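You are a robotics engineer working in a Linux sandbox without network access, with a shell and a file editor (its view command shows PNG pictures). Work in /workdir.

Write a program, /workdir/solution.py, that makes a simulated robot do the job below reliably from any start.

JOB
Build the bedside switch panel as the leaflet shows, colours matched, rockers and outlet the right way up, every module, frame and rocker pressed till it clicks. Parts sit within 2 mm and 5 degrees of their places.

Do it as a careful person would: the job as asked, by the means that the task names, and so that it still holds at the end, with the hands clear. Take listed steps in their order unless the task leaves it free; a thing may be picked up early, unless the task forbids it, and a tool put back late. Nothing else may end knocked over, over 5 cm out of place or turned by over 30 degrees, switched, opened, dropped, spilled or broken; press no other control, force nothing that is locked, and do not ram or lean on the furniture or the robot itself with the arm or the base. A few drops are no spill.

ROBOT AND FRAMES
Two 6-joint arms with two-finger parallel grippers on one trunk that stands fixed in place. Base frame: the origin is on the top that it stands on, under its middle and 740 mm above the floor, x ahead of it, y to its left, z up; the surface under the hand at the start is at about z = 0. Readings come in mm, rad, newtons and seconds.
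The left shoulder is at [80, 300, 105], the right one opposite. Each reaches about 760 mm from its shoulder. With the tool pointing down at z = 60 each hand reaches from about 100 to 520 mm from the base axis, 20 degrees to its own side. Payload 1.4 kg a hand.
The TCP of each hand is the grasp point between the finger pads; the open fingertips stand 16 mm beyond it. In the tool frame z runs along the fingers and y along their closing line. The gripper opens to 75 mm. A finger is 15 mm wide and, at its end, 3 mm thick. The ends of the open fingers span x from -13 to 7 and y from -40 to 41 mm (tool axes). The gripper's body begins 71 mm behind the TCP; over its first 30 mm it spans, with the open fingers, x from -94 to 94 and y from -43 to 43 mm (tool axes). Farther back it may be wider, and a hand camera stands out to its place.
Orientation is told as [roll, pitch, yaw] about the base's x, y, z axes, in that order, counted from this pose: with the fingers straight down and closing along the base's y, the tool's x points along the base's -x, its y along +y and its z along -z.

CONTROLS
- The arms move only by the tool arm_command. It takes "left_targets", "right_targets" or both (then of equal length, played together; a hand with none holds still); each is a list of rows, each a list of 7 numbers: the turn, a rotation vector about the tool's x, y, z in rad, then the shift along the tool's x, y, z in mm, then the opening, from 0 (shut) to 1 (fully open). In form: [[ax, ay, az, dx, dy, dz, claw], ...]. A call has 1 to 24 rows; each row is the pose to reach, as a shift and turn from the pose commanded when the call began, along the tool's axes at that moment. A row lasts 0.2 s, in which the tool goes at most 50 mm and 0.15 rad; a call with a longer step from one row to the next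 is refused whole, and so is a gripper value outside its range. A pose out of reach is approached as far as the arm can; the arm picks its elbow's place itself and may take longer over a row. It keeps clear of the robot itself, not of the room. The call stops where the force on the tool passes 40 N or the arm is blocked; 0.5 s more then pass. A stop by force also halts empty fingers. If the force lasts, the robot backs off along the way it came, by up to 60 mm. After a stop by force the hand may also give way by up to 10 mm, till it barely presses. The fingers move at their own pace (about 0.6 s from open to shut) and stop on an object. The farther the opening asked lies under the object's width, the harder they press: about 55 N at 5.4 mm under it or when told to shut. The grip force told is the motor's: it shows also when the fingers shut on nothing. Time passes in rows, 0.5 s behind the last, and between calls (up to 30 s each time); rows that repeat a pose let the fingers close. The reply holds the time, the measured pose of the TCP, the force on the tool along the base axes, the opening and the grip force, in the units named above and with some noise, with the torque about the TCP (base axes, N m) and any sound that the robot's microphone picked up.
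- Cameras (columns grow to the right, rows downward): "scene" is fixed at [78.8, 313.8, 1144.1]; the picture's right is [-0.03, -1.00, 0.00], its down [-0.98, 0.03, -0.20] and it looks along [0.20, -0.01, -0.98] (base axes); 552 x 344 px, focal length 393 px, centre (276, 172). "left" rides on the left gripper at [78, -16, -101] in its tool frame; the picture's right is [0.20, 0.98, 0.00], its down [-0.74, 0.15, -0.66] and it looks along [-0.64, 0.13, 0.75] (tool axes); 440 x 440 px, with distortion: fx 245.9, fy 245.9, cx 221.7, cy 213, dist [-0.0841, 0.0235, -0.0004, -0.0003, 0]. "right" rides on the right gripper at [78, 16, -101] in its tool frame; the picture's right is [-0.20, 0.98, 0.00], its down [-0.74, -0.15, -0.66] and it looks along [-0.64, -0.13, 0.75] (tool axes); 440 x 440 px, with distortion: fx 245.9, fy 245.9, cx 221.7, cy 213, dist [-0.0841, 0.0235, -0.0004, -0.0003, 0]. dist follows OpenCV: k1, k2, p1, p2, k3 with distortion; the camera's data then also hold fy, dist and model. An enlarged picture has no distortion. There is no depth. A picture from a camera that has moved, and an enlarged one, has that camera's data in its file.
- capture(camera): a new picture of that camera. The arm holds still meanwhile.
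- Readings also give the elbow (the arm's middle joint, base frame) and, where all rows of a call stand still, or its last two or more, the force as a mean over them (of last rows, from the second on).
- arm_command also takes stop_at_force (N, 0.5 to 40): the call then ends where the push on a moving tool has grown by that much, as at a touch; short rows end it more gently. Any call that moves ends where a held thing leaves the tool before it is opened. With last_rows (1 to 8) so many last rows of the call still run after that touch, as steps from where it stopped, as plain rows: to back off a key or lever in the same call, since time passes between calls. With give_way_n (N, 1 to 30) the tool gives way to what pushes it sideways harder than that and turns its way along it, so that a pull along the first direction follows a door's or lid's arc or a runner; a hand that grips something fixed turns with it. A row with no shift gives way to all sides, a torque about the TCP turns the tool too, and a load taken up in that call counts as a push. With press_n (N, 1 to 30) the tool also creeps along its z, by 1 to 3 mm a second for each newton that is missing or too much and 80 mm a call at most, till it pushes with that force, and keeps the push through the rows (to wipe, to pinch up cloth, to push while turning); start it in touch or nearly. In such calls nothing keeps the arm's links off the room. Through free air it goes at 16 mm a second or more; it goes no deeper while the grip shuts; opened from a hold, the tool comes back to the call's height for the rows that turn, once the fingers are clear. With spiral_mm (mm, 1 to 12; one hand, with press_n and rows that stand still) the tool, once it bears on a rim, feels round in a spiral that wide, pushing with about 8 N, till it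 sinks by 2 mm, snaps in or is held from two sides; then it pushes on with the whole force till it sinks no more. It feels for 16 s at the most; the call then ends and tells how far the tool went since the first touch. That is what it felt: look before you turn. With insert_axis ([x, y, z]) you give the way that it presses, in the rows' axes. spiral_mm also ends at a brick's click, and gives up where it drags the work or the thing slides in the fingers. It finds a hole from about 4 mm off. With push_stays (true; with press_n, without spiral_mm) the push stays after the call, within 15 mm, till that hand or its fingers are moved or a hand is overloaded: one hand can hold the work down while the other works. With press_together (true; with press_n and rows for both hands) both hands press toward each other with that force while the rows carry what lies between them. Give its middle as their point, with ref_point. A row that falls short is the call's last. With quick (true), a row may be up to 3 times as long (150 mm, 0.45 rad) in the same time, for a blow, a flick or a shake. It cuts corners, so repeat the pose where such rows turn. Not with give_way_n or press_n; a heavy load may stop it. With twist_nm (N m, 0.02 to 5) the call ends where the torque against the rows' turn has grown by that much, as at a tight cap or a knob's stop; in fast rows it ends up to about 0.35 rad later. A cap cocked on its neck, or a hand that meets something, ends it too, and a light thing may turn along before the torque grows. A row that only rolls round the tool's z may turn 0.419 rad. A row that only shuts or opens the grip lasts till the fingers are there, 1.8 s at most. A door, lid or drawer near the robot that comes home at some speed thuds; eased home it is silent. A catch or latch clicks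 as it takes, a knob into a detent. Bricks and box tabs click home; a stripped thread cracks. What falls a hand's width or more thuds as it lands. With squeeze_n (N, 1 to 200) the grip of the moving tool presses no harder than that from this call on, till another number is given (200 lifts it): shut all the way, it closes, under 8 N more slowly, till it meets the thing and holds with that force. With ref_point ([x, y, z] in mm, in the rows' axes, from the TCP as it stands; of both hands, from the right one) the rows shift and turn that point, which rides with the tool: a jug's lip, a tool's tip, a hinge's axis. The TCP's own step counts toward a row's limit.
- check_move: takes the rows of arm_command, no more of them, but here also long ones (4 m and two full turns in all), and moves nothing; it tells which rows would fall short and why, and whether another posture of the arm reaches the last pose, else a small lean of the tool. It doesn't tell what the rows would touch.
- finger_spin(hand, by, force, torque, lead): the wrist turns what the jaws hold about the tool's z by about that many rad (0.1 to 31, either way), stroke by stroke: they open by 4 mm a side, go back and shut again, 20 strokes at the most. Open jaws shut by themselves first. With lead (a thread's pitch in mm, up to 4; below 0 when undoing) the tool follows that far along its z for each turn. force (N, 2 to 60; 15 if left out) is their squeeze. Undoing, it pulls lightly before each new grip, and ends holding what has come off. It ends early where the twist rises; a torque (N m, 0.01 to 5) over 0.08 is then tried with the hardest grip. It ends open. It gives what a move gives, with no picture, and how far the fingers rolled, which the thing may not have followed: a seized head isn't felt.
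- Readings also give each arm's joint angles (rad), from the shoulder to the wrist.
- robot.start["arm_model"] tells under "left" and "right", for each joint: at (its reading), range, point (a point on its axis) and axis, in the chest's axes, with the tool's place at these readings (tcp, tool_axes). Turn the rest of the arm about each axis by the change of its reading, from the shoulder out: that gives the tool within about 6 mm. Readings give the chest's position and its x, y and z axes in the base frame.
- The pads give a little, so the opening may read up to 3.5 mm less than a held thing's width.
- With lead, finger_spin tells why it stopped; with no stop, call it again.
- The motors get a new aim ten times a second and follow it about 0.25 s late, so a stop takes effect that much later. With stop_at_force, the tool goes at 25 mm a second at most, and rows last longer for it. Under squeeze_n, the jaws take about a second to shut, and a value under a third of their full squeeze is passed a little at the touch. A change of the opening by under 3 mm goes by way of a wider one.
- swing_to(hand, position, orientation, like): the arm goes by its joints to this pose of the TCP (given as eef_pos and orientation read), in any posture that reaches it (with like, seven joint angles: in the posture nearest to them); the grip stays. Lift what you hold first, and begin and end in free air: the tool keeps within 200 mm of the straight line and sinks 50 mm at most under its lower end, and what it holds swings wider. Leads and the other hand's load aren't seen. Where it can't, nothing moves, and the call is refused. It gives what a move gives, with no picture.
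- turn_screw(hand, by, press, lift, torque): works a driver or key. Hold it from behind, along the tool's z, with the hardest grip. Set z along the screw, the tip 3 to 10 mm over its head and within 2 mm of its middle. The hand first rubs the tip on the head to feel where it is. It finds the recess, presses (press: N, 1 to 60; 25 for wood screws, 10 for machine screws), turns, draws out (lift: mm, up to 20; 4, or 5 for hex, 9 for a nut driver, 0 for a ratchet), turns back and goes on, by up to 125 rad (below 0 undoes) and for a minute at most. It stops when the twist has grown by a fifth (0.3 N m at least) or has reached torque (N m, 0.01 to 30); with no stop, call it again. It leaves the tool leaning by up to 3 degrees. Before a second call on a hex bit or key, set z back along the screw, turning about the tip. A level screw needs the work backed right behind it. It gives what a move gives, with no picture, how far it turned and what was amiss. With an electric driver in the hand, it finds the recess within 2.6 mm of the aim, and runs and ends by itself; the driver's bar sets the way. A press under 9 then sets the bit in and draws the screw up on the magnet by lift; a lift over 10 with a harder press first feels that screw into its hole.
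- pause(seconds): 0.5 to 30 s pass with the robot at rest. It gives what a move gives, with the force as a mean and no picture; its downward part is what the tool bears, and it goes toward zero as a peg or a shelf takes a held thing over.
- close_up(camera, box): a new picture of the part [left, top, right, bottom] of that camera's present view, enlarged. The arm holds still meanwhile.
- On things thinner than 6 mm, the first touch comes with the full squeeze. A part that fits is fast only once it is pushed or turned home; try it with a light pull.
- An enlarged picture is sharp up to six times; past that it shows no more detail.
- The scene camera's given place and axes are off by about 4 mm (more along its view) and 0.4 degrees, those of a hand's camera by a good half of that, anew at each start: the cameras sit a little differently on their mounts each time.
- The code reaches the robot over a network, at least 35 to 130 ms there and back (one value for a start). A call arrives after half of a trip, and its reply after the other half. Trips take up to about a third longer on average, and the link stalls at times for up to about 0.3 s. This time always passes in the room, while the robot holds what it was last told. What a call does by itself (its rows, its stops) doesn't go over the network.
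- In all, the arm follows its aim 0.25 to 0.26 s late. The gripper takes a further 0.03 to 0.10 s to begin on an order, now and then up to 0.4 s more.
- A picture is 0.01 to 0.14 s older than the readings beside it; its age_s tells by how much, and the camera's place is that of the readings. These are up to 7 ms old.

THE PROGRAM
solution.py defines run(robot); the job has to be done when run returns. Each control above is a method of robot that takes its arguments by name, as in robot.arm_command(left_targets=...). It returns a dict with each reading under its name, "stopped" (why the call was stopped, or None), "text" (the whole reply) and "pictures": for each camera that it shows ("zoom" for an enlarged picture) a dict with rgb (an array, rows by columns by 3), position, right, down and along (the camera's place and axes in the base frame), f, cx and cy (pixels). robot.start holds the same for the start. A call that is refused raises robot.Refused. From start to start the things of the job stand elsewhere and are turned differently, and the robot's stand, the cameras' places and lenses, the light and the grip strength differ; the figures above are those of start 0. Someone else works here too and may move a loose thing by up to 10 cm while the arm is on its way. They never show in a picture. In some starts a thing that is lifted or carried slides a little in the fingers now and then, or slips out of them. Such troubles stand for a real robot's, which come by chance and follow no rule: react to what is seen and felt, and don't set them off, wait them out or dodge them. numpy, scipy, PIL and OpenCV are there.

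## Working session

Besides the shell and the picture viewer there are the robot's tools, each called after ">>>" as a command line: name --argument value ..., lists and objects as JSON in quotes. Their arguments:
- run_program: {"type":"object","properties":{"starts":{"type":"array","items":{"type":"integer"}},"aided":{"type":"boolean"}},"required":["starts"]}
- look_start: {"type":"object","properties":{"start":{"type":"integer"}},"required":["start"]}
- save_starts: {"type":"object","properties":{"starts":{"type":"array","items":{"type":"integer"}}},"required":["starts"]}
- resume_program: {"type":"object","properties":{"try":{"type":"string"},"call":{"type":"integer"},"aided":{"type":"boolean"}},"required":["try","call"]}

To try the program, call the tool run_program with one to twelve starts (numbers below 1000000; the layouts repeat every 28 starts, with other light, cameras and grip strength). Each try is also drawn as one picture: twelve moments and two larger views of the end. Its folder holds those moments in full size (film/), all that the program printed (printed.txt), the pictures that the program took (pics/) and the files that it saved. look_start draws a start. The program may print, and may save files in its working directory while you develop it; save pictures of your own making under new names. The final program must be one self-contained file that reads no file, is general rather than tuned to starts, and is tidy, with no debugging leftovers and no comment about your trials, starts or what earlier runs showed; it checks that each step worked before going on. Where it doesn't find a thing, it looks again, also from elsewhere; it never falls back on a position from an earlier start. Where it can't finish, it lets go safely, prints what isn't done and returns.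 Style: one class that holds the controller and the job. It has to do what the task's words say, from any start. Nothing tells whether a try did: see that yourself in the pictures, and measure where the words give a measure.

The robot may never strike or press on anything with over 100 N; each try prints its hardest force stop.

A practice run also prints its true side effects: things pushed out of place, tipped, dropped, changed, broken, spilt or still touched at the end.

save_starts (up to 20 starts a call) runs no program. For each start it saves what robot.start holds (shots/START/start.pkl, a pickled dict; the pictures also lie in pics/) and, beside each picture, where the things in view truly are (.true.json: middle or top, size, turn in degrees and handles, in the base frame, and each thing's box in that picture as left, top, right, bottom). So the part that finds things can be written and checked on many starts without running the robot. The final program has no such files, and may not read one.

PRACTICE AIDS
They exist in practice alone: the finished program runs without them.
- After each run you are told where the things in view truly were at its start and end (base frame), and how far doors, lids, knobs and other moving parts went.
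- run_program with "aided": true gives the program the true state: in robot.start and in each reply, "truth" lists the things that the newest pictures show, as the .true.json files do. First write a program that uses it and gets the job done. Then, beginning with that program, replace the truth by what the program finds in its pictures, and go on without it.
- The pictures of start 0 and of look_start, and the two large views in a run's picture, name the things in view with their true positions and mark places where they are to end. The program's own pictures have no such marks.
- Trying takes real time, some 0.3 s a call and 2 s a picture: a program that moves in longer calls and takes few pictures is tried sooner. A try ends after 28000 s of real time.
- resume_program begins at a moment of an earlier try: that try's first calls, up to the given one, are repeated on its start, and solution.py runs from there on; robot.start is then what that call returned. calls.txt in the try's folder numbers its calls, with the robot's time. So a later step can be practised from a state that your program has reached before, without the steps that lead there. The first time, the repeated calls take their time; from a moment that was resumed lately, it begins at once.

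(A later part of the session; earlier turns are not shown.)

```bash
cd /workdir && ls && wc -l src/* && cat build.sh && cat src/p4.py
```

```text
a.py
around.sh
build.sh
cal.py
core.py
crop.py
dev.py
dims.py
drop.py
ed.py
exp0.py
extra.json
h1.py
h2.py
h3.py
h4.py
h5.py
h6.py
h7.py
harvest.py
lab.py
lg.sh
lib0.py
mk.sh
mont.py
o1.py
o2.py
o3.npy
o3.py
o4.py
old
pics
pr.sh
refine.py
res.py
runs
shots
solution.py
src
start0
stats.py
sv.py
t1.py
t2.py
t3.py
t4.py
t5.py
t6.py
tail.py
tools.py
v
vis0.py
x1.py
x2.py
x3.py
x4.py
x5.py
x6.py
  217 src/p1.py
  242 src/p2.py
  277 src/p3.py
  274 src/p4.py
  260 src/p5.py
  370 src/p6.py
 1640 total
#!/bin/bash
# build.sh [dev tail ...] : solution.py = src parts + tails
cd /workdir
cat src/p1.py src/p2.py src/p3.py src/p4.py $(ls src/p5.py src/p6.py 2>/dev/null) > core.py
cat core.py "$@" > solution.py
# -------------------------------------------------------------------------------------- controller

VANTAGE = np.array([0.0, -0.21, 0.01, -0.25, -0.86, 1.83])  # the camera high up, looking down
PARKED = np.array([0.0, -0.45, -0.7, -0.12, 0.0, 0.0])  # the hand drawn up out of the other's way
MAST = np.array([(0, 0, z, 38) for z in range(0, 600, 25)], float)
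FEET = [(flat(0, 0), (104, 104, 58))] + [(flat(*ROOT[hand][:2]), (80, 236, 66)) for hand in HANDS]
HOVER = 24.0  # the height over its grasp from which a part is looked at
REGRASP = 4.0  # the effort of putting a part down and taking it up again
FLIP = 10.0  # the same, with a quarter turn onto another face
CRUISE = 88.0  # the height of the hand's lowest point on its way over the kit
HIGH = 190.0  # the same for anywhere else
MARGIN = 55.0  # how far the table is taken to be free beyond the outermost parts
MOST_TROUBLES = 9  # with one part, before the job is given up
DITHER = np.array([1, 1, -1, 1, 1, 1]) * (np.linspace(0.016, 0.001, 20) * (-1) ** np.arange(20))[:, None]
ERRORS = {"left": slice(0, 11), "right": slice(11, 22)}  # each arm's errors in the estimated state
BOX = slice(22, 25)  # the box's x, y and yaw in it


class PanelBuilder:
    """Drives both arms, keeps track of the kit, and builds the panel."""

    def __init__(self, robot):
        self.robot, self.reply = robot, robot.start
        self.parts, self.bare_box, self.box_found = kit(), box_shape(), False
        self.state = np.r_[np.tile(np.radians([0, 0, 0, 0, 0, 0, 0.12, 0.3, 0, 0, 0]), 2), 0, 0, 0]
        self.doubt = block_diag(*map(arm_doubt, HANDS), np.eye(3))
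        self.limits = Record(left=-1000.0, right=1000.0, far=480.0)
        self.active, self.sounds, self.loosened, self.taken_spots = "left", [], [], []
        self.arms, self.random = {}, np.random.default_rng(0)
        for hand in HANDS:
            picture = robot.start["pictures"][hand]
            self.arms[hand] = Record(
                command=None, in_step=False, opening=OPEN, bias=np.zeros(6), load=None,
                shift=None, calibrated=False, parked=False, balks=[],
                lens=make_view(picture, inv(chain(hand, self.posture(hand)).tool) @ camera_pose(picture)))

    # Where the arms are. Postures are joint angles as the motors read them; poses are true ones.

    def posture(self, hand):
        roll, pitch, yaw = self.reply[f"{hand}_orientation"]
        return solve(hand, pose(rz(yaw) @ ry(pitch) @ rx(roll) @ DOWN, self.reply[f"{hand}_eef_pos"]))

    def width(self, hand):
        return self.reply[f"{hand}_gripper_width"]

    def joint_error(self, hand, q):
        errors = self.state[ERRORS[hand]]
        return errors[:6] + np.r_[0, errors[6:8] * gravity_load(hand, q), 0, 0, 0]

    def true_arm(self, hand, q):
        return chain(hand, q + self.joint_error(hand, q), self.state[ERRORS[hand]][8:])

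    def tool(self, hand, q=None):
        return self.true_arm(hand, self.posture(hand) if q is None else q).tool

    def aim(self, hand, T):
        """The posture that puts the tool at T; None if there is none."""
        errors = self.state[ERRORS[hand]]
        q = solve(hand, pose(place=-errors[8:]) @ T)
        if q is None or q[2] < STRAIGHT + 0.2:
            return None
        q = q - self.joint_error(hand, q - errors[:6])
        return q if slack(q) > 0.01 else None

    def reach(self, hand, T, lean=False):
        """As aim, but it must succeed; if need be and allowed, the tool leans outward a little."""
        axis = np.cross(unit((T[:3, 3] - ROOT[hand]) * [1, 1, 0]), UP)
        for angle in (0, 0.03, 0.06, 0.1) if lean else (0,):
            q = self.aim(hand, nudge(T, np.r_[0, 0, 0, angle * axis]))
            if q is not None:
                return q
        raise RuntimeError(f"the {hand} hand does not reach there")

    # Moving.

    def resync(self, hand):
        """Makes the commanded pose known, by a short swing upward from where the hand is."""
        arm = self.arms[hand]
        arm.command = self.posture(hand) + arm.bias
        q = np.clip(arm.command - [0, 0.05, 0, 0, 0, 0], LOWEST + 0.03, HIGHEST - 0.03)
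        T = chain(hand, q).tool
        with suppress(self.robot.Refused):
            self.reply = self.robot.swing_to(
                hand=hand, position=T[:3, 3].tolist(), like=list(self.reply[f"{hand}_joint angles"]),
                orientation=Rotation.from_matrix(T[:3, :3] @ DOWN).as_euler("xyz").tolist())
            arm.command, arm.in_step = q, not self.reply["stopped"]

    def listen(self, hand):
        """A part snaps when it is pressed home, and pops when it comes off again."""
        sounds = re.findall("snap|pop", str(self.reply.get("heard")).replace("click", "snap"))
        self.sounds += sounds
        if "pop" in sounds:
            self.loosened += [part for part in self.parts if part.seated
                              and norm((self.box @ part.seat - self.tool(hand))[:2, 3]) < 100]

    @property
    def clicked(self):
        return self.sounds[-1:] == ["snap"]

    def targets(self, hand, path):
        """The rows that command these postures."""
        arm, turn, rows = self.arms[hand], np.zeros(3), []
        for q in path:
            shift, short = np.split(gap(pose(), inv(chain(hand, arm.command).tool) @ chain(hand, q).tool), 2)
            turn = min(short, short - 2 * np.pi * unit(short), key=lambda option: norm(option - turn))
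            rows.append(np.r_[turn, shift, arm.opening / OPEN].tolist())
        return {f"{hand}_targets": rows}

    def balked(self, hand, path, reply):
        """Whether a reply tells that the robot would meet itself on a path; more room is then kept there."""
        row = re.search(r"row (\d+): the arm would meet", reply["text"])
        if row:
            q = path[int(row[1]) - 1]
            distance = self.room(hand, q, self.outline(hand), self.obstacles(hand)).robot
            self.arms[hand].balks.append((q, max(distance, 0) + 6))
        return bool(row)

    def move(self, hand, path, opening=None):
        """Plays a list of postures, each for at least one row."""
        arm = self.arms[hand]
        if not arm.in_step:
            self.resync(hand)
        arm.opening, arm.parked = arm.opening if opening is None else min(opening, OPEN), False
        rows = [arm.command]
        for q in path:
            q = np.clip(q + arm.bias, LOWEST + 0.005, HIGHEST - 0.005)
            tools = [chain(hand, between).tool for between in np.linspace(rows[-1], q, 5)]
            steps = 4 * np.array([gap(A, B) for A, B in zip(tools, tools[1:])])
            count = max(norm(steps[:, :3], axis=1).max() / 36, norm(steps[:, 3:], axis=1).max() / 0.135)
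            rows += list(np.linspace(rows[-1], q, int(count) + 2)[1:])
        for first in range(1, len(rows), 24):
            batch = rows[first:first + 24]
            self.reply, arm.command = self.robot.arm_command(**self.targets(hand, batch)), batch[-1]
            self.listen(hand)
            trouble = self.reply["stopped"] or next((key for key in self.reply if "out of reach" in key), None)
            if trouble:
                self.balked(hand, batch, self.reply)
                arm.in_step = False
                raise RuntimeError(f"{hand} arm: {trouble}")

    def grip(self, hand, opening):
        self.move(hand, [self.arms[hand].command - self.arms[hand].bias] * 4, opening)

    def settle(self, hand, T, tolerance=0.5, rounds=2):
        """Brings the tool exactly to T: a fading tremor frees the joints of their friction."""
        arm, q = self.arms[hand], self.reach(hand, T)
        for _ in range(rounds):
            self.move(hand, [q, *(q + DITHER), q, q])
            miss = gap(T, self.tool(hand))
            if norm(miss[:3] * [1, 1, 0.4]) < tolerance:
                break
            arm.bias += 0.7 * (q - self.posture(hand))

    def stroke(self, hand, T, heights, forces, point):
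        """Takes the tool through heights above T while it bears down on a point with these forces."""
        per_newton = yielding(hand, self.reach(hand, T), point)
        path = [self.reach(hand, lifted(T, height)) + force * per_newton
                for height, force in zip(*np.broadcast_arrays(heights, forces))]
        self.move(hand, path + path[-1:] * 2)

    # Keeping clear.

    def outline(self, hand, opening=0):
        """Balls in the tool frame around the hand, opened at least so far, and around what it holds."""
        arm = self.arms[hand]
        balls = hand_balls(hand, round(max(opening, self.width(hand))))
        return np.r_[balls, np.c_[apply(arm.held, arm.load.corners), np.zeros(8)]] if arm.load else balls

    def cruise(self):
        return max([CRUISE] + [apply(part.pose, part.corners)[:, 2].max() + 20 for part in self.loose()])

    def obstacles(self, hand, parked=False):
        """Balls around the camera mast and the other arm, as it stands or once it is parked."""
        other = HANDS[hand == "left"]
        arm = self.true_arm(other, PARKED if parked else self.posture(other))
        return np.concatenate([MAST, *arm_balls(arm, hand_balls(other, OPEN))])

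    def room(self, hand, q, balls, obstacles, blocks=()):
        """The hand's distances: from the robot, from the blocks, from the sides and the far edge of the
        kit's area, and from the table (height: of all of it; bulk: of all but the fingers)."""
        wrist, upper, fore = arm_balls(self.true_arm(hand, q), balls)
        x, y, z, radius = np.r_[wrist, upper[-1:]].T
        high = z - radius > HIGH - 10
        left = np.where(high, max(self.limits.left, 400), self.limits.left)
        right = np.where(high, min(self.limits.right, -400), self.limits.right)
        side, far = (np.minimum(left - y, y - right) - radius).min(), (self.limits.far + 0.4 * z - x - radius).min()
        as_read = arm_balls(chain(hand, q), balls)
        robot = min(ball_distance(*as_read[:2]), *(block_distance(as_read[0], *foot) for foot in FEET),
                    ball_distance(wrist, upper) + 5, ball_distance(np.r_[wrist, upper], obstacles) - 10,
                    ball_distance(fore, obstacles))
        robot -= sum(extra * np.exp(-4 * norm(q - balk) ** 2) for balk, extra in self.arms[hand].balks)
        return Record(robot=robot, blocks=min((block_distance(wrist, *block) for block in blocks), default=np.inf),
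                      side=side, far=far, least=min(robot, side, far),
                      height=(z - radius).min(), bulk=(z - radius)[radius > 2].min())

    def way_out(self, hand, q, room):
        """Postures that lead from q straight up to cruising height, and then away from what is near."""
        def shifted(step):
            near = solve(hand, pose(place=step) @ chain(hand, path[-1]).tool)
            if near is None or near[2] < STRAIGHT + 0.2:
                near = path[-1] - [0, 0.04, 0, 0, 0, 0]
            return np.clip(near, LOWEST + 0.03, HIGHEST - 0.03)

        path = [q]
        height = self.cruise() if self.limits.right < self.tool(hand, q)[1, 3] < self.limits.left else HIGH
        while room(path[-1]).height < height and len(path) < 15:
            path.append(shifted(UP * min(18, height + 1 - room(path[-1]).height)))
        while room(path[-1]).least < 12 and len(path) < 25:
            best = max(map(shifted, 20 * np.r_[np.eye(3), -np.eye(3)[:2]]), key=lambda near: room(near).least)
            if room(best).least < room(path[-1]).least + 2:
                break
            path.append(best)
        return path

    def route(self, hand, start, goal, balls):
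        """The way up from one posture, and the way across and down to another, bent till it is clear."""
        def room(q):
            return self.room(hand, q, balls, obstacles)

        def lacks(postures):
            return np.array([max(0, wanted - r.least, cruise - 4 - r.height) for r in map(room, postures)])

        def cost(postures, lack):
            return lack.sum() + 20 * (np.diff(postures, axis=0) ** 2).sum()

        obstacles, cruise, random = self.obstacles(hand), self.cruise(), self.random
        out, back = self.way_out(hand, start, room), self.way_out(hand, goal, room)
        wanted = min(10, room(out[-1]).least, room(back[-1]).least) - 2
        path = np.linspace(out[-1], back[-1], int(np.abs(out[-1] - back[-1]).max() / 0.12) + 3)
        lack, along = lacks(path), np.linspace(0, 1, len(path))
        for _ in range(300):
            if lack.max() < 1:
                break
            bump = np.interp(along, (0, along[1:-1][lack[1:-1].argmax()], 1), (0, 1, 0)) ** random.uniform(0.5, 3)
            change = random.normal(0, [1, 1, 1, 1, 1, 3]) * random.choice([0.03, 0.15]) * (random.random(6) < 0.6)
            trial = np.clip(path + bump[:, None] * change, LOWEST + 0.01, HIGHEST - 0.01)
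            trial_lack = lacks(trial)
            if cost(trial, trial_lack) < cost(path, lack):
                path, lack = trial, trial_lack
        if lack.max() > 8:
            raise RuntimeError(f"there is no clear way for the {hand} arm")
        return out[1:], [*path[1:], *back[-2::-1], goal]

    def travel(self, hand, goal, opening=None, depth=0.0):
        """Moves to a posture in free air, once the robot agrees to the way and to going down by a depth there.

        An empty hand may change its opening once it is up.
        """
        if not self.arms[hand].in_step:
            self.resync(hand)
        balls, low = self.outline(hand, opening or 0), solve(hand, lifted(chain(hand, goal).tool, -depth))
        for _ in range(4):
            up, onward = self.route(hand, self.posture(hand), goal, balls)
            path = thinned(np.array(up + onward + ([] if low is None else [low])), 24)
            if not self.balked(hand, path, self.robot.check_move(**self.targets(hand, path))):
                break
            if min(self.room(hand, q, balls, self.obstacles(hand)).robot for q in path[-2:]) < -2:
                raise RuntimeError("the arm would meet the robot there")
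        if opening is not None and up:
            self.move(hand, up)
            up = []
        self.move(hand, up + onward, opening)

    def park(self, hand):
        self.travel(hand, PARKED)
        self.arms[hand].parked = True

    def make_room(self, hand):
        """Hands the work to this arm, and parks the other if it has worked or is over the kit."""
        other = HANDS[hand == "left"]
        over = self.box_found and self.limits.right - 120 < self.tool(other)[1, 3] < self.limits.left + 120
        if not self.arms[other].parked and (over or other == self.active):
            self.park(other)
        self.active = hand
```

```bash
cd /workdir && cat src/p6.py
```

```text
    # Choosing grasps and places.

    def effort(self, hand, T, rise, balls, obstacles, blocks=(), force=0.0):
        """How awkward it is to work at T and up to a rise above it; infinite where it can't be done."""
        low = self.aim(hand, T)
        high = None if low is None else self.aim(hand, lifted(T, rise))
        if high is None:
            return np.inf
        tight = min(slack(low), slack(high), slack(low + force * yielding(hand, low, T[:3, 3])) + 0.05)
        room = self.room(hand, low, balls, obstacles, blocks)
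        inside = min(self.limits.left - T[1, 3], T[1, 3] - self.limits.right, MARGIN)
        if tight < 0.045 or room.robot < 1.5 or room.blocks < -5 or room.bulk < 6 or room.side < inside - MARGIN - 10:
            return np.inf
        return (3 * lean_of(T) + 8 * max(0, 0.15 - tight) + 0.2 * max(0, 12 - min(room.robot, room.blocks))
                + 3 * max(0, 1.5 - room.blocks) + 0.3 * max(0, -room.side, -room.far))

    def seating(self, hand, part, grip, width, obstacles):
        """The least effort to seat a part with the tool at pose grip on it, and the part's pose in the box then.

        The fingers must close square on it, and keep off the side on which it has a neighbour.
        """
        tilt, closing = np.arctan2(-grip[2, 0], -grip[2, 2]), np.abs(grip[:3, 1])
        square = closing[1] > 0.995 or (closing[0] > 0.995 and part.size[0] > 40)
        options = [(np.inf, None)]
        if square and -0.48 < tilt < 0.63 and apply(grip, TIP)[:, 2].min() > part.grip - 5:
            for goal in (part.seat @ flat(0, 0, turn * QUARTER) for turn in part.turns):
                if (goal @ grip - part.seat)[0, 3] > -25:
                    effort = self.effort(hand, self.box @ goal @ grip, part.entry + 10, hand_balls(hand, width),
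                                         obstacles, force=22)
                    options.append((effort + 3 * abs(tilt), goal))
        return min(options, key=lambda option: option[0])

    def ways(self, part):
        """Each hand and grasp for a part, with the effort that is left once it is held so: by the best way
        (rest), and by way of the table (detour). What has been tried on this part counts against them."""
        ways = []
        for hand in HANDS:
            obstacles = self.obstacles(hand, parked=True)
            for grasp in part.grasps:
                toll = sum(0.3 + 2 * np.exp(-norm(gap(way.grasp.T, grasp.T)[3:]) / 0.4)
                           for way in part.tried if way.hand == hand) + 0.7 * (hand != self.active)
                ways.append(Record(hand=hand, grasp=grasp, obstacles=obstacles, toll=toll,
                                   rest=toll + self.seating(hand, part, grasp.T, grasp.width, obstacles)[0]))
        least = min(way.rest for way in ways)
        if least == np.inf:
            raise RuntimeError("no hand reaches its place")
        for way in ways:
            way.detour = way.toll + least + REGRASP + FLIP * way.grasp.flips
            way.rest = min(way.rest, way.detour)
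        return ways

    def best_way(self, ways, T, blocks, bound=np.inf, skews=SKEWS):
        """The way to pick up a part at T that leaves the least effort in all, if that is under the bound.

        A grasp may be skew, the more so across a narrow side; it then serves only to move the part.
        """
        blocks = [(P, size) for P, size in blocks if norm(P[:2, 3] - T[:2, 3]) < 190 + size[0] / 2]
        ways = [way for way in ways if T[2, :3] @ way.grasp.T[:3, 2] < -0.55]
        best = None
        for (yaw, roll), way in product(skews, ways):
            rest = way.detour + 1 + 4 * abs(yaw) + 10 * abs(roll) if yaw or roll else way.rest
            G = T @ way.grasp.T
            if rest + 3 * lean_of(G) - abs(3 * roll) >= bound or (way.grasp.width > 22 and (roll or abs(yaw) > 0.5)):
                continue
            pad, along = apply(G, PAD), unit(np.cross(G[:3, 1], UP))
            G = pose(place=pad) @ nudge(flat(0, 0, yaw), np.r_[0, 0, 0, roll * along]) @ pose(place=-pad) @ G
            for spare, toll in ((20, 0), (10, 2)):
                opening = round(min(way.grasp.width + spare + 30 * abs(yaw), OPEN))
                if rest + toll + 3 * lean_of(G) < bound:
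                    effort = rest + toll + self.effort(way.hand, G, HOVER, hand_balls(way.hand, opening),
                                                       way.obstacles, blocks)
                    if effort < bound:
                        bound, best = effort, Record(**vars(way), grip=inv(T) @ G, opening=opening, effort=effort)
        return best

    def free_spot(self, hand, ways):
        """How to put the held part down for a better grasp: its pose when let go, and when it has settled."""
        arm, blocks, obstacles = self.arms[hand], self.blocks(), self.obstacles(hand, parked=True)
        part, grip, balls = arm.load, inv(arm.held), hand_balls(hand, round(self.width(hand) + 18))
        radius, onward = np.hypot(*part.size[:2]) / 2 + 22, min(ways, key=lambda way: way.rest).hand
        spots = [(x, y) for x in np.arange(135, self.limits.far - radius, 35)
                 for y in np.arange(self.limits.right + MARGIN, self.limits.left - MARGIN, 35)
                 if min(block_distance(np.array([(x, y, 5, radius)]), *block) for block in blocks) > 0]
        spots.sort(key=lambda spot: sum(abs(norm(spot - ROOT[user][:2]) - 330) for user in (hand, onward))
                   + 0.3 * norm(spot - (self.box @ part.seat)[:2, 3]))
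        for landing in landings(part, grip):
            usable = [way for way in ways if landing.stance[2] @ way.grasp.T[:3, 2] < -0.6]
            least = min(way.rest + 3 * lean_of(landing.stance @ way.grasp.T[:3, :3]) for way in usable)
            best, bound = None, least + 9
            for count, (x, y) in enumerate(spots):
                if best and bound < least + 3 * lean_of(landing.turn @ grip[:3, :3]) + 0.15 * count + 0.3:
                    break
                for yaw in np.arange(0, 2 * np.pi, np.pi / 8):
                    T, settled = (resting(part, rz(yaw) @ R, x, y) for R in (landing.turn, landing.stance))
                    effort = self.effort(hand, T @ grip, HOVER, balls, obstacles, blocks)
                    if effort + least < bound:
                        effort += abs(self.aim(hand, T @ grip)[5]) / 4
                        way = self.best_way(usable, settled, blocks, bound - effort, SKEWS[:1])
                        best, bound = ((T, settled), effort + way.effort) if way else (best, bound)
            if best:
                return best
        raise RuntimeError("there is no free spot for it")

    # The steps of the job.

    def take(self, part):
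        """Picks a part up, unless it turns out to lie otherwise than was thought."""
        way, expected = self.best_way(self.ways(part), part.pose, self.blocks(but=part)), part.pose
        if way is None:
            self.lose(part, apply(expected, part.middle))
            raise RuntimeError("there is no grasp for it")
        hand, arm = way.hand, self.arms[way.hand]
        if not arm.calibrated:
            any(arm.calibrated for _ in self.overviews(4, [hand], self.box[:3, 3]))
            return
        self.make_room(hand)
        part.tried.append(way)
        self.travel(hand, self.reach(hand, lifted(expected @ way.grip, HOVER)), way.opening, HOVER)
        seen = self.sight_part(hand, part)
        change = None if part.pose is None else gap(expected @ way.grip, part.pose @ way.grip)
        if change is None or norm(change[:3]) > 15 or norm(change[3:]) > 0.25:
            return
        T = seen @ way.grip
        self.settle(hand, lifted(T, 14), tolerance=1.5)
        self.stroke(hand, T, np.linspace(12, 0, 7), 0.8, T[:3, 3])
        if gap(T, self.tool(hand))[2] > 4:
            raise RuntimeError("the fingers met something")
        self.grip(hand, 0)
        if abs(self.width(hand) - way.grasp.width) > 8.5:
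            self.grip(hand, way.opening)
            raise RuntimeError("the fingers missed it")
        arm.load, arm.width, arm.source, arm.insertions = part, self.width(hand), seen, 0
        arm.held = arm.taken = inv(self.tool(hand)) @ T @ inv(way.grasp.T)
        self.lose(part, apply(seen, part.middle))
        self.stroke(hand, T, np.linspace(4, HOVER, 4), 0, T[:3, 3])
        self.sight_load(hand, self.surroundings(part, part.last_seen, 100))

    def sight_part(self, hand, part):
        """Measures a loose part from close by; gives its pose as seen from there, if it is found."""
        guess, middle = part.pose, apply(part.pose, part.middle)
        view = self.look(hand, middle, part.size[1] / 2 + 40)
        if guess[2, 2] == 1:
            sighting = self.recognise(view, part, guess, 4, 0.08)
        else:
            sighting = self.recognise(view, part, guess, 5, 0.12, 0.1)
        if sighting is None:
            view = self.look(hand)
            view.tones = tones(view)
            sighting = self.hunt(view, part, middle, 100)
        if sighting is None:
            return self.lose(part, middle)
        self.note(sighting)
        return sighting.seen

    def sight_load(self, hand, others):
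        """Measures how the held part sits in the fingers, where it may have slid; gives the close-up."""
        def attempt(step, shift, turn):
            T = view.tool @ pose(place=PAD) @ nudge(pose(), np.r_[0, 0, 0, step]) @ pose(place=-PAD) @ arm.taken
            covariance = spread(pose(view.tool[:3, :3], T[:3, 3]), shift, turn, apply(view.tool, PAD))
            return fit(view, arm.load.shape, T, covariance, view.fingers + others, limit=300)

        arm = self.arms[hand]
        view = self.look(hand, (self.tool(hand) @ arm.held)[:3, 3], 60 + 0.4 * arm.load.size[1])
        seen = attempt((0, 0, 0), (1.5, 1, 1.5), (0.015, 0.02, 0.015))
        for step in ((0, 0, 0), (0, 0, 0.2), (0, 0, -0.2), (0, 0.3, 0), (0, -0.3, 0)):
            if seen.score < 0.5 or not any(step):
                slid = attempt(step, (6, 1, 5), (0.03, 0.12, 0.07))
                seen = max(seen, Record(**vars(slid), slid=True), key=lambda s: s.score - 0.06 * hasattr(s, "slid"))
        if seen.score < 0.32:
            arm.insertions += 1
            raise RuntimeError("it doesn't show in the hand")
        arm.held = inv(view.tool) @ seen.T
        arm.taken = arm.held if hasattr(seen, "slid") else arm.taken
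        return view

    def put_down(self, hand, spot, settled):
        """Lowers the held part to a spot till it bears on something, and lets go."""
        arm, part = self.arms[hand], self.arms[hand].load
        T = spot @ inv(arm.held)
        self.travel(hand, self.reach(hand, lifted(T, HOVER), lean=True), depth=HOVER)
        self.stroke(hand, T, np.linspace(HOVER - 3, -3, 10), np.linspace(0, 3, 10), spot[:3, 3])
        if gap(T, self.tool(hand))[2] > 8 and spot is not arm.source and len(self.taken_spots) < 3:
            self.taken_spots.append((flat(*spot[:2, 3]), (70, 70, 36)))
            raise RuntimeError("the spot for it is not free")
        self.stroke(hand, self.tool(hand), [0], 0.5, spot[:3, 3])
        self.let_go(hand, 18)
        part.pose = settled

    def let_go(self, hand, wider):
        self.grip(hand, self.arms[hand].width + wider)
        self.arms[hand].load = None

    def line_up(self, hand, goal, box):
        """Brings the held part just over its place, by close-ups of both; gives the box as seen from there."""
        arm = self.arms[hand]
        for attempt in range(5):
            self.settle(hand, lifted(box @ goal @ inv(arm.held), arm.load.entry + 5))
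            view = self.sight_load(hand, [(self.panel(), box)])
            held = view.tool @ arm.held
            seen = fit(view, self.panel(), box, spread(box, 2, 0.01, held[:3, 3]), view.fingers, (arm.load.shape, held))
            if seen.score < 0.42:
                raise RuntimeError("the box is not where it was")
            box, miss = seen.T, gap(seen.T @ goal, held)
            if norm(miss[:2]) < 0.5 + 0.1 * attempt and norm(miss[3:]) < 0.03:
                break
        return box

    def insert(self, hand, goal):
        """Lowers the held part into its place, presses a module in as far as the grip allows, and lets go."""
        arm, part = self.arms[hand], self.arms[hand].load
        arm.insertions += 1
        self.travel(hand, self.reach(hand, lifted(self.box @ goal @ inv(arm.held), part.entry + 16), lean=True))
        view = self.sight_load(hand, [(self.panel(), self.box)])
        box = self.sight_box(view, (part.shape, view.tool @ arm.held))
        if box is None:
            self.box_found = False
            raise RuntimeError("the box is not where it was")
        self.sounds, heights = [], np.r_[np.arange(part.entry + 4, part.low, -1.1), part.low, part.low]
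        for _ in range(3):
            box = self.line_up(hand, goal, box)
            T, centre = box @ goal @ inv(arm.held), (box @ goal)[:3, 3]
            self.stroke(hand, T, heights, np.r_[np.full(len(heights) - 2, 0.5), 1.5, 3], centre)
            if self.clicked or gap(T, self.tool(hand))[2] < part.inside:
                break
            self.stroke(hand, T, [part.inside + 3, part.entry + 5], 0, centre)
        else:
            raise RuntimeError("it doesn't go in")
        if part.kind == "module":
            self.stroke(hand, T, np.r_[np.linspace(part.low, 8, 5), np.linspace(8, 0, 8)],
                        np.r_[np.full(5, 3), np.linspace(4, 24, 8)], centre)
            self.stroke(hand, T, max(gap(T, self.tool(hand))[2], 0), [8, 3, 1], centre)
        self.let_go(hand, 8.5)
        part.placed, part.box, part.presses = True, box, 0
        self.stroke(hand, T, [6, 12, 18], 0, centre)
        part.seated = self.clicked and part.kind == "module"

    def approach(self, part, box):
        """Brings a hand over a part that lies in its place; gives the hand and its pose on the part."""
        def effort(option):
            hand, grip = option
            T = box @ part.seat @ grip
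            return (self.effort(hand, T, 16, hand_balls(hand, part.span), self.obstacles(hand, parked=True), force=25)
                    + (3 * norm(gap(self.tool(hand), T)[3:]) if hand == self.active else 20))

        turns = range(4) if part.size[0] > 40 else (0, 2)
        grips = [finger_pose(turn, tilt, part.face) for turn in turns for tilt in TILTS[:6]]
        hand, grip = min(product(HANDS, grips), key=effort)
        over = lifted(box @ part.seat @ grip, 16)
        self.make_room(hand)
        step = gap(self.tool(hand), over)
        if norm(step[:2]) > 45 or norm(step[3:]) > 0.45:
            self.travel(hand, self.reach(hand, over), part.span)
        self.move(hand, [self.reach(hand, over)], part.span)
        return hand, grip

    def inspect(self, hand, part):
        """Looks whether a part lies in its place. One that has snapped, bears pressing and lies flush is home."""
        guess = lifted(self.box @ part.seat, part.low / 3)
        view = self.look(hand, guess[:3, 3], 60 + 0.4 * part.size[1])
        box = self.sight_box(view, (part.shape, guess))
        if box is None:
            self.box_found = False
            raise RuntimeError("the box is not where it was")
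        sighting = self.recognise(view, part, lifted(box @ part.seat, part.low / 3), 2, 0.05, 0.08)
        if sighting is None:
            return self.lose(part, guess[:3, 3])
        T = inv(box) @ sighting.seen
        part.seated = (part.presses > 1 and "snap" in self.sounds and self.in_place(part, T)
                       and gap(part.seat, T)[2] < 1.5)
        if not part.seated:
            self.note(sighting)
        part.box = box

    def press(self, part, force):
        """Presses on a part that lies in its place; without a measure of the box from close by, it looks first."""
        hand, grip = self.approach(part, self.box if part.box is None else part.box)
        if part.box is None:
            return self.inspect(hand, part)
        T, centre = part.box @ part.seat @ grip, (part.box @ part.seat)[:3, 3]
        self.settle(hand, lifted(T, 14), tolerance=2)
        self.stroke(hand, T, np.r_[np.linspace(12, 3, 5), np.linspace(3, 0, 6)],
                    np.r_[np.zeros(5), np.linspace(3, force, 6)], centre)
        self.stroke(hand, T, [0, 0, 0, 8, 16], [force / 2, force / 5, 0, 0, 0], centre)
        part.presses, part.box, part.seated = part.presses + 1, None, part.seated or self.clicked
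        return None

    def deliver(self, hand):
        """Takes the held part to its place, or to the table if it needs another grasp."""
        arm = self.arms[hand]
        ways = self.ways(arm.load)
        effort, goal = self.seating(hand, arm.load, inv(arm.held), round(arm.width), self.obstacles(hand))
        if effort < min(way.detour - way.toll for way in ways) + 1 and arm.insertions < 3:
            self.insert(hand, goal)
        else:
            self.put_down(hand, *self.free_spot(hand, ways))

    def advance(self, part):
        """Takes the next step toward seating a part."""
        hand, arm = self.active, self.arms[self.active]
        if arm.load and self.width(hand) < arm.width - 8:
            arm.load = None
            self.lose(part, self.tool(hand)[:3, 3] * [1, 1, 0] + 30 * UP)
        if not self.box_found:
            any(self.overviews(6, [hand] if arm.load else HANDS, self.box[:3, 3]))
        elif arm.load:
            self.deliver(hand)
        elif part.placed:
            self.press(part, 30 if part.presses else 22)
        elif part.pose is None:
            self.search(part)
        else:
            self.take(part)

    def choose_frame(self, part):
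        """Frames are alike: this gang gets the loose one that lies farthest toward its end of the box."""
        frames = [other for other in self.loose() if other.kind == "frame"]
        other = min(frames, key=lambda frame: (inv(self.box) @ frame.pose)[0, 3], default=part)
        part.pose, part.sighting, other.pose, other.sighting = other.pose, other.sighting, part.pose, part.sighting

    def seat(self, part):
        """Works on a part till it has clicked home, or till too much has gone wrong."""
        self.sounds, troubles = [], 0
        if part.kind == "frame":
            self.choose_frame(part)
        for _ in range(60):
            try:
                self.advance(part)
            except (RuntimeError, self.robot.Refused) as trouble:
                print(f"{part.name}: {trouble}")
                troubles += 1
            if part.seated or troubles > MOST_TROUBLES:
                break

    def build(self):
        """Seats the parts in their order, and presses again on any that may have been pulled loose meanwhile."""
        for _ in range(3):
            with suppress(RuntimeError, self.robot.Refused):
                self.survey()
                break
        for part in self.parts:
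            self.seat(part)
            if not part.seated:
                return
            loosened, self.loosened = self.loosened, []
            for other in self.parts:
                covered = any(top.seated and top.kind == "rocker" and top.seat[0, 3] == other.seat[0, 3]
                              for top in self.parts if other.kind == "module")
                if any(other is one for one in loosened) and not covered:
                    with suppress(RuntimeError, self.robot.Refused):
                        other.box = self.box
                        self.press(other, 22)

    def finish(self):
        """Puts back what is still held, withdraws, and tells what is left undone."""
        arm = self.arms[self.active]
        for _ in range(3):
            with suppress(RuntimeError, self.robot.Refused):
                if arm.load:
                    self.put_down(self.active, arm.source, arm.source)
                self.travel(self.active, self.vantage([self.active], self.box[None, :3, 3], 1)[1], 0)
                break
        undone = [part.name for part in self.parts if not part.seated]
        print("Not done: " + ", ".join(undone) if undone else "The panel is built.")


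def run(robot):
    builder = PanelBuilder(robot)
    builder.build()
    builder.finish()
```

```bash
cd /workdir && cat src/p5.py
```

```text
    # Looking.

    def lens(self, hand, q):
        """The hand's camera at posture q, without a picture."""
        return Record(**{**vars(self.arms[hand].lens), "T": self.tool(hand, q) @ self.arms[hand].lens.T})

    def look(self, hand, centre=None, radius=None):
        """A picture from the hand's camera; given a centre, a close-up of the ball around it."""
        arm, q = self.arms[hand], self.posture(hand)
        if centre is None:
            picture = self.robot.capture(camera=hand)["pictures"][hand]
        else:
            lens = self.lens(hand, q)
            half = np.clip(lens.f * radius / norm(centre - lens.T[:3, 3]), 40, lens.size.min() / 2 - 1)
            middle = np.clip(project(lens, centre), half, lens.size - half)
            box = [int(edge) for edge in np.r_[middle - half, middle + half]]
            picture = self.robot.close_up(camera=hand, box=box)["pictures"]["zoom"]
        view = make_view(picture, inv(chain(hand, q).tool) @ camera_pose(picture))
        view.T[:3, 3] += 0 if arm.shift is None else arm.shift
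        solids = hand_solids(self.width(hand))
        view.hand, view.mount, view.hand_shape, view.hidden = hand, view.T, shape(solids), hidden_by(view, solids)
        view.close_ups = []
        self.align(view)
        return view

    def enlarged(self, view, points):
        """A close-up that shows these points of the newest view, taken now unless there is one already."""
        for close_up in view.close_ups:
            if in_sight(close_up, points).all():
                return close_up
        middle = points.mean(axis=0)
        view.close_ups.append(self.look(view.hand, middle, max(0.37 * norm(middle - view.T[:3, 3]), 80)))
        return view.close_ups[-1]

    def align(self, view):
        """Sets the newest view where the present estimate puts the hand."""
        view.tool = self.tool(view.hand)
        view.T, view.fingers = view.tool @ view.mount, [(view.hand_shape, view.tool)]

    def measure_mount(self, hand):
        """Finds from a picture of the open fingers how the camera really sits on the hand."""
        view = self.look(hand, apply(self.tool(hand), (-10, 0, -8)), 68)
        seen = fit(view, view.hand_shape, view.tool, spread(view.tool, 2.2, 0.002), rounds=4)
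        if seen.score > 0.3:
            self.arms[hand].shift = -(inv(view.tool) @ seen.T)[:3, 3]

    @property
    def box(self):
        return flat(*self.state[BOX])

    def panel(self):
        """The shape of the box with the parts that have clicked home."""
        return joined([(self.bare_box, np.eye(4))] + [(part.shape, part.seat) for part in self.parts if part.seated])

    def uncertainty(self, view, T, is_box=False):
        """How errors of the state would shift a thing at T as the view shows it, and that shift's covariance."""
        errors = self.state[ERRORS[view.hand]]
        H = np.zeros((6, len(self.state)))
        H[:, ERRORS[view.hand]] = -sensitivity(view.hand, self.posture(view.hand) + errors[:6], T[:3, 3] - errors[8:])
        H[[0, 1, 5], BOX] = np.eye(3) * is_box
        return H, H @ self.doubt @ H.T + spread(T, 1.0, 0.006, view.tool[:3, 3])

    def learn(self, view, seen):
        """Refines the estimate of the box and of the arm's errors from a fit; gives the box as seen."""
        H, covariance = self.uncertainty(view, self.box, is_box=True)
        gain, in_hand = self.doubt @ H.T @ inv(covariance + seen.covariance), inv(view.tool) @ seen.T
        self.state += gain @ gap(self.box, seen.T)
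        self.doubt -= gain @ H @ self.doubt
        self.arms[view.hand].calibrated = True
        self.align(view)
        for part in self.parts:
            self.update_pose(part)
        return view.tool @ in_hand

    def sight_box(self, view, front=None):
        """Measures the box where it is expected; None if it doesn't show there."""
        self.doubt[BOX, BOX] += np.diag([1.0, 1.0, 0.004]) ** 2
        covariance = self.uncertainty(view, self.box, is_box=True)[1]
        seen = fit(view, self.panel(), self.box, covariance, view.fingers, front, rounds=4)
        return self.learn(view, seen) if seen.score > 0.42 and seen.length > 450 else None

    def find_box(self, view):
        """Searches a whole picture for the box."""
        model, yaws = self.panel(), np.arange(-np.pi, 0, 0.09)
        guesses = candidates(view, skin(model, BOX_SIZE, 3.0, 0.05), 6, yaws, 3, view.T[1, 3], 520)
        fits = [fit(view, model, T, spread(T, (18, 6, 6), (0.03, 0.03, 0.05)), view.fingers, rounds=4, limit=300)
                for _, guess in guesses for T in (guess, guess @ flat(0, 0, np.pi))]
        best = max((seen for seen in fits if seen.length > 250), key=lambda seen: seen.score, default=None)
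        if best and best.score > 0.45 and best.length > 1100:
            self.state[BOX] = *best.T[:2, 3], yaw_of(best.T)
            self.doubt[BOX, :] = self.doubt[:, BOX] = 0
            self.doubt[BOX, BOX] = np.diag([100, 100, 0.3]) ** 2
            self.box_found = True
            self.learn(view, best)

    def surroundings(self, part, near, reach):
        """The shapes and poses of the known things around a place, but for this part."""
        things = [(other.shape, other.pose) for other in self.loose()
                  if other is not part and norm(other.pose[:2, 3] - near[:2]) < reach + other.size[1] / 2]
        by_box = block_distance(np.array([(*near[:2], 5, reach)]), self.box, BOX_SIZE) < 0
        return things + [(self.panel(), self.box)] * int(by_box)

    def recognise(self, view, part, guess, shift, turn, lean=0.003):
        """Measures a part that lies near the guess, give or take a shift, a turn and a lean; None if it doesn't."""
        def rated(seen):
            """A frame's hole shows what it lies on, and only a part's face has a pattern to go by."""
            seen.patterned = seen.T[2, 2] > 0.7 and (part.kind != "frame" or lean < 0.01)
            seen.alike = likeness(view, part, seen.T) if seen.patterned else 0.56
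            seen.merit = 2 * seen.score + seen.alike
            return seen

        def fitted(T, tilt):
            shifts, turns = (shift, shift, 0.3 + 30 * lean), (tilt, tilt, turn)
            own = spread(pose(place=T[:3, 3]), shifts, turns, apply(T, part.middle))
            return rated(fit(view, part.shape, T, self.uncertainty(view, T)[1] + own, others, limit=300))

        others = view.fingers + self.surroundings(part, apply(guess, part.middle), 70)
        first = fitted(guess, lean)
        if lean > 0.01:
            lying = fitted(levelled(part, first.T), 0.05 if part.kind == "module" else 0.01)
            first = lying if lying.merit > first.merit - 0.15 else first
        turned = [first.T @ flat(0, 0, k * QUARTER) for k in range(1, 4 // len(part.turns)) if first.patterned]
        seen = max([first] + [rated(fit(view, part.shape, T, spread(T, 1.5, 0.02), others, limit=300))
                              for T in turned if likeness(view, part, T) > 0.25], key=lambda seen: seen.merit)
        rivals = [likeness(view, other, seen.T) for other in self.parts if seen.patterned and other.size == part.size]
        if seen.score < 0.37 or seen.merit < 1.3 or seen.alike < max([0.3] + rivals) - 0.02:
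            return None
        level = seen.T[2, 2] > 0.995 and seen.T[2, 3] < 9
        return Record(part=part, merit=seen.merit, hand=view.hand, q=self.posture(view.hand), level=level,
                      eye=view.mount[:3, 3], T=inv(view.tool) @ seen.T, seen=seen.T)

    def note(self, sighting):
        """Takes a sighting as a part's pose. One that lies in its place is pressed; after two vain presses, it
        counts as loose, and is put in anew."""
        part = sighting.part
        part.placed, part.box = part.presses < 2 and self.in_place(part, inv(self.box) @ sighting.seen), None
        part.pose, part.sighting = None, None if part.placed else sighting
        self.update_pose(part)

    def in_place(self, part, T):
        misses = [gap(part.seat @ flat(0, 0, turn * QUARTER), T) for turn in part.turns]
        return any(norm(miss[:2]) < 2.5 and miss[2] < part.inside and norm(miss[3:]) < 0.12 for miss in misses)

    def lose(self, part, near):
        part.last_seen, part.pose, part.sighting, part.placed = near, None, None, False

    def update_pose(self, part):
        """Puts a part where it was last seen; one that stands on the table is put on it along that line of sight."""
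        if part.sighting:
            tool = self.tool(part.sighting.hand, part.sighting.q)
            eye, T = apply(tool, part.sighting.eye), tool @ part.sighting.T
            ray = apply(T, part.face * UP) - eye
            part.pose = flat(*(eye + ray * (part.face - eye[2]) / ray[2])[:2], yaw_of(T)) if part.sighting.level else T

    def loose(self):
        return [part for part in self.parts if part.pose is not None]

    def blocks(self, but=None):
        """The poses and sizes of what stands on the table."""
        box = [(self.box, (*BOX_SIZE[:2], 20)), (self.box, (347, 89, PLATE))]
        box += [(self.box @ part.seat, part.size) for part in self.parts if part.seated]
        return box + [(part.pose, part.size) for part in self.loose() if part is not but] + self.taken_spots

    def occupied(self, T):
        return any(block_distance(np.array([[*T[:2, 3], 5, 8]]), *block) < 0 for block in self.blocks())

    def scan(self, view):
        """Searches a whole picture for missing parts that stand on the table, and checks each find in a close-up."""
        missing = [part for part in self.parts if part.pose is None and not part.placed]
        frames = [part for part in missing if part.kind == "frame"]
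        sightings = []
        for part in [part for part in missing if part.kind != "frame"] + frames[:1]:
            yaws = np.arange(0, 2 * np.pi / len(part.turns), np.pi / 12)
            for score, guess in candidates(view, part.skin, 3, yaws, 6, self.box[1, 3], 440):
                corners = apply(guess, np.c_[rect(0, 0, *np.add(part.size[:2], 10)), np.full(4, part.face)])
                if score > 0.42 and not self.occupied(guess) and in_sight(view, corners).all():
                    sightings.append(self.recognise(self.enlarged(view, corners), part, guess, 4, 0.15))
        for sighting in sorted(filter(None, sightings), key=lambda sighting: -sighting.merit):
            if sighting.part.kind == "frame":
                sighting.part = next((frame for frame in frames if frame.pose is None), frames[0])
            if sighting.part.pose is None and not self.occupied(sighting.seen):
                self.note(sighting)

    def hunt(self, view, part, near, reach):
        """Searches a whole picture for a part that may lie any way up around a place; None if it doesn't show."""
        scene = joined([(self.bare_box, lifted(self.box, -100))] + self.surroundings(part, near, 1.5 * reach))
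        sightings = [self.recognise(self.enlarged(view, apply(guess, part.corners)), part, guess, 4, 0.12, 0.12)
                     for guess in stray_poses(view, part, scene, near, reach, 6)
                     if in_sight(view, apply(guess, part.corners)).mean() > 0.7]
        return max(filter(None, sightings), key=lambda sighting: sighting.merit, default=None)

    def vantage(self, hands, cells, weights):
        """The high posture from which one of these hands sees the most of the weighted cells."""
        options = []
        for hand in hands:
            balls, obstacles = self.outline(hand, OPEN), self.obstacles(hand, parked=True)
            for side, turn, pitch in product((1, -1), np.arange(-1.2, 1.3, 0.2), (0, 0.16)):
                q = VANTAGE * [1, 1, 1, 1, side, side] + [turn + self.random.uniform(-0.1, 0.1), 0, pitch, pitch, 0, 0]
                if self.room(hand, q, balls, obstacles).least > 10:
                    lens = self.lens(hand, q)
                    pixels = project(lens, cells)
                    shown = within(lens, pixels, 25) & (pixels[:, 1] < 170 + 0.5 * np.abs(pixels[:, 0] - 220))
                    shown &= norm(cells[:, :2] - lens.T[:2, 3], axis=1) < 360
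                    gain = (weights * shown).sum() * (1.0 if hand == self.active else 0.6)
                    options.append((gain, hand, q, shown))
        return max(options, key=lambda option: option[0])[1:]

    def overviews(self, count, hands=HANDS, near=None):
        """Whole pictures of the table, or of a place on it, from one high posture after another."""
        cells = np.stack(np.meshgrid(np.arange(50, 610, 25), np.arange(-500, 900, 25), 20), axis=-1).reshape(-1, 3)
        unseen = np.ones(len(cells))
        for _ in range(count):
            if near is not None:
                weights = np.exp(-norm(cells[:, :2] - near[:2], axis=1) / 70)
            elif self.box_found:
                weights = np.abs(cells[:, 1] - self.box[1, 3]) < 400
            else:
                weights = (np.abs(cells[:, 0] - 270) < 100) & (np.abs(cells[:, 1] - 200) < 400)
            hand, q, shown = self.vantage(hands, cells, weights * unseen)
            unseen[shown] *= 0.15
            arm = self.arms[hand]
            self.make_room(hand)
            self.travel(hand, q, None if arm.load else OPEN if arm.shift is None else 0)
            if arm.shift is None and not arm.load:
                self.measure_mount(hand)
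                self.grip(hand, 0)
            view = self.look(hand)
            view.tones = tones(view)
            if not self.box_found or self.sight_box(view) is None:
                self.find_box(view)
            if self.box_found:
                yield view

    def survey(self):
        """Finds the box and the parts."""
        for view in self.overviews(12):
            self.scan(view)
            self.set_limits()
            if len(self.loose()) == len(self.parts):
                break

    def search(self, part):
        """Looks for a part around the place where it was last seen, and then all over the table."""
        for near, count in ((part.last_seen, 0 if part.last_seen is None else 4), (None, 10)):
            for tries, view in enumerate(self.overviews(count, near=near)):
                self.scan(view)
                if part.pose is None and near is not None:
                    sighting = self.hunt(view, part, near, 150 + 30 * tries)
                    if sighting:
                        self.note(sighting)
                if part.pose is not None or part.placed:
                    return
        raise RuntimeError("it is nowhere to be seen")

    def set_limits(self):
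        """The hands keep to the area that the kit takes up, as nothing else is known to be free."""
        y = [part.pose[1, 3] for part in self.loose()] + [self.box[1, 3] - 250, self.box[1, 3] + 250]
        x = [part.pose[0, 3] for part in self.loose() if part.kind == "frame"] + [self.box[0, 3] + 150]
        self.limits = Record(left=max(y) + MARGIN, right=min(y) - MARGIN, far=max(x) + 48)
```

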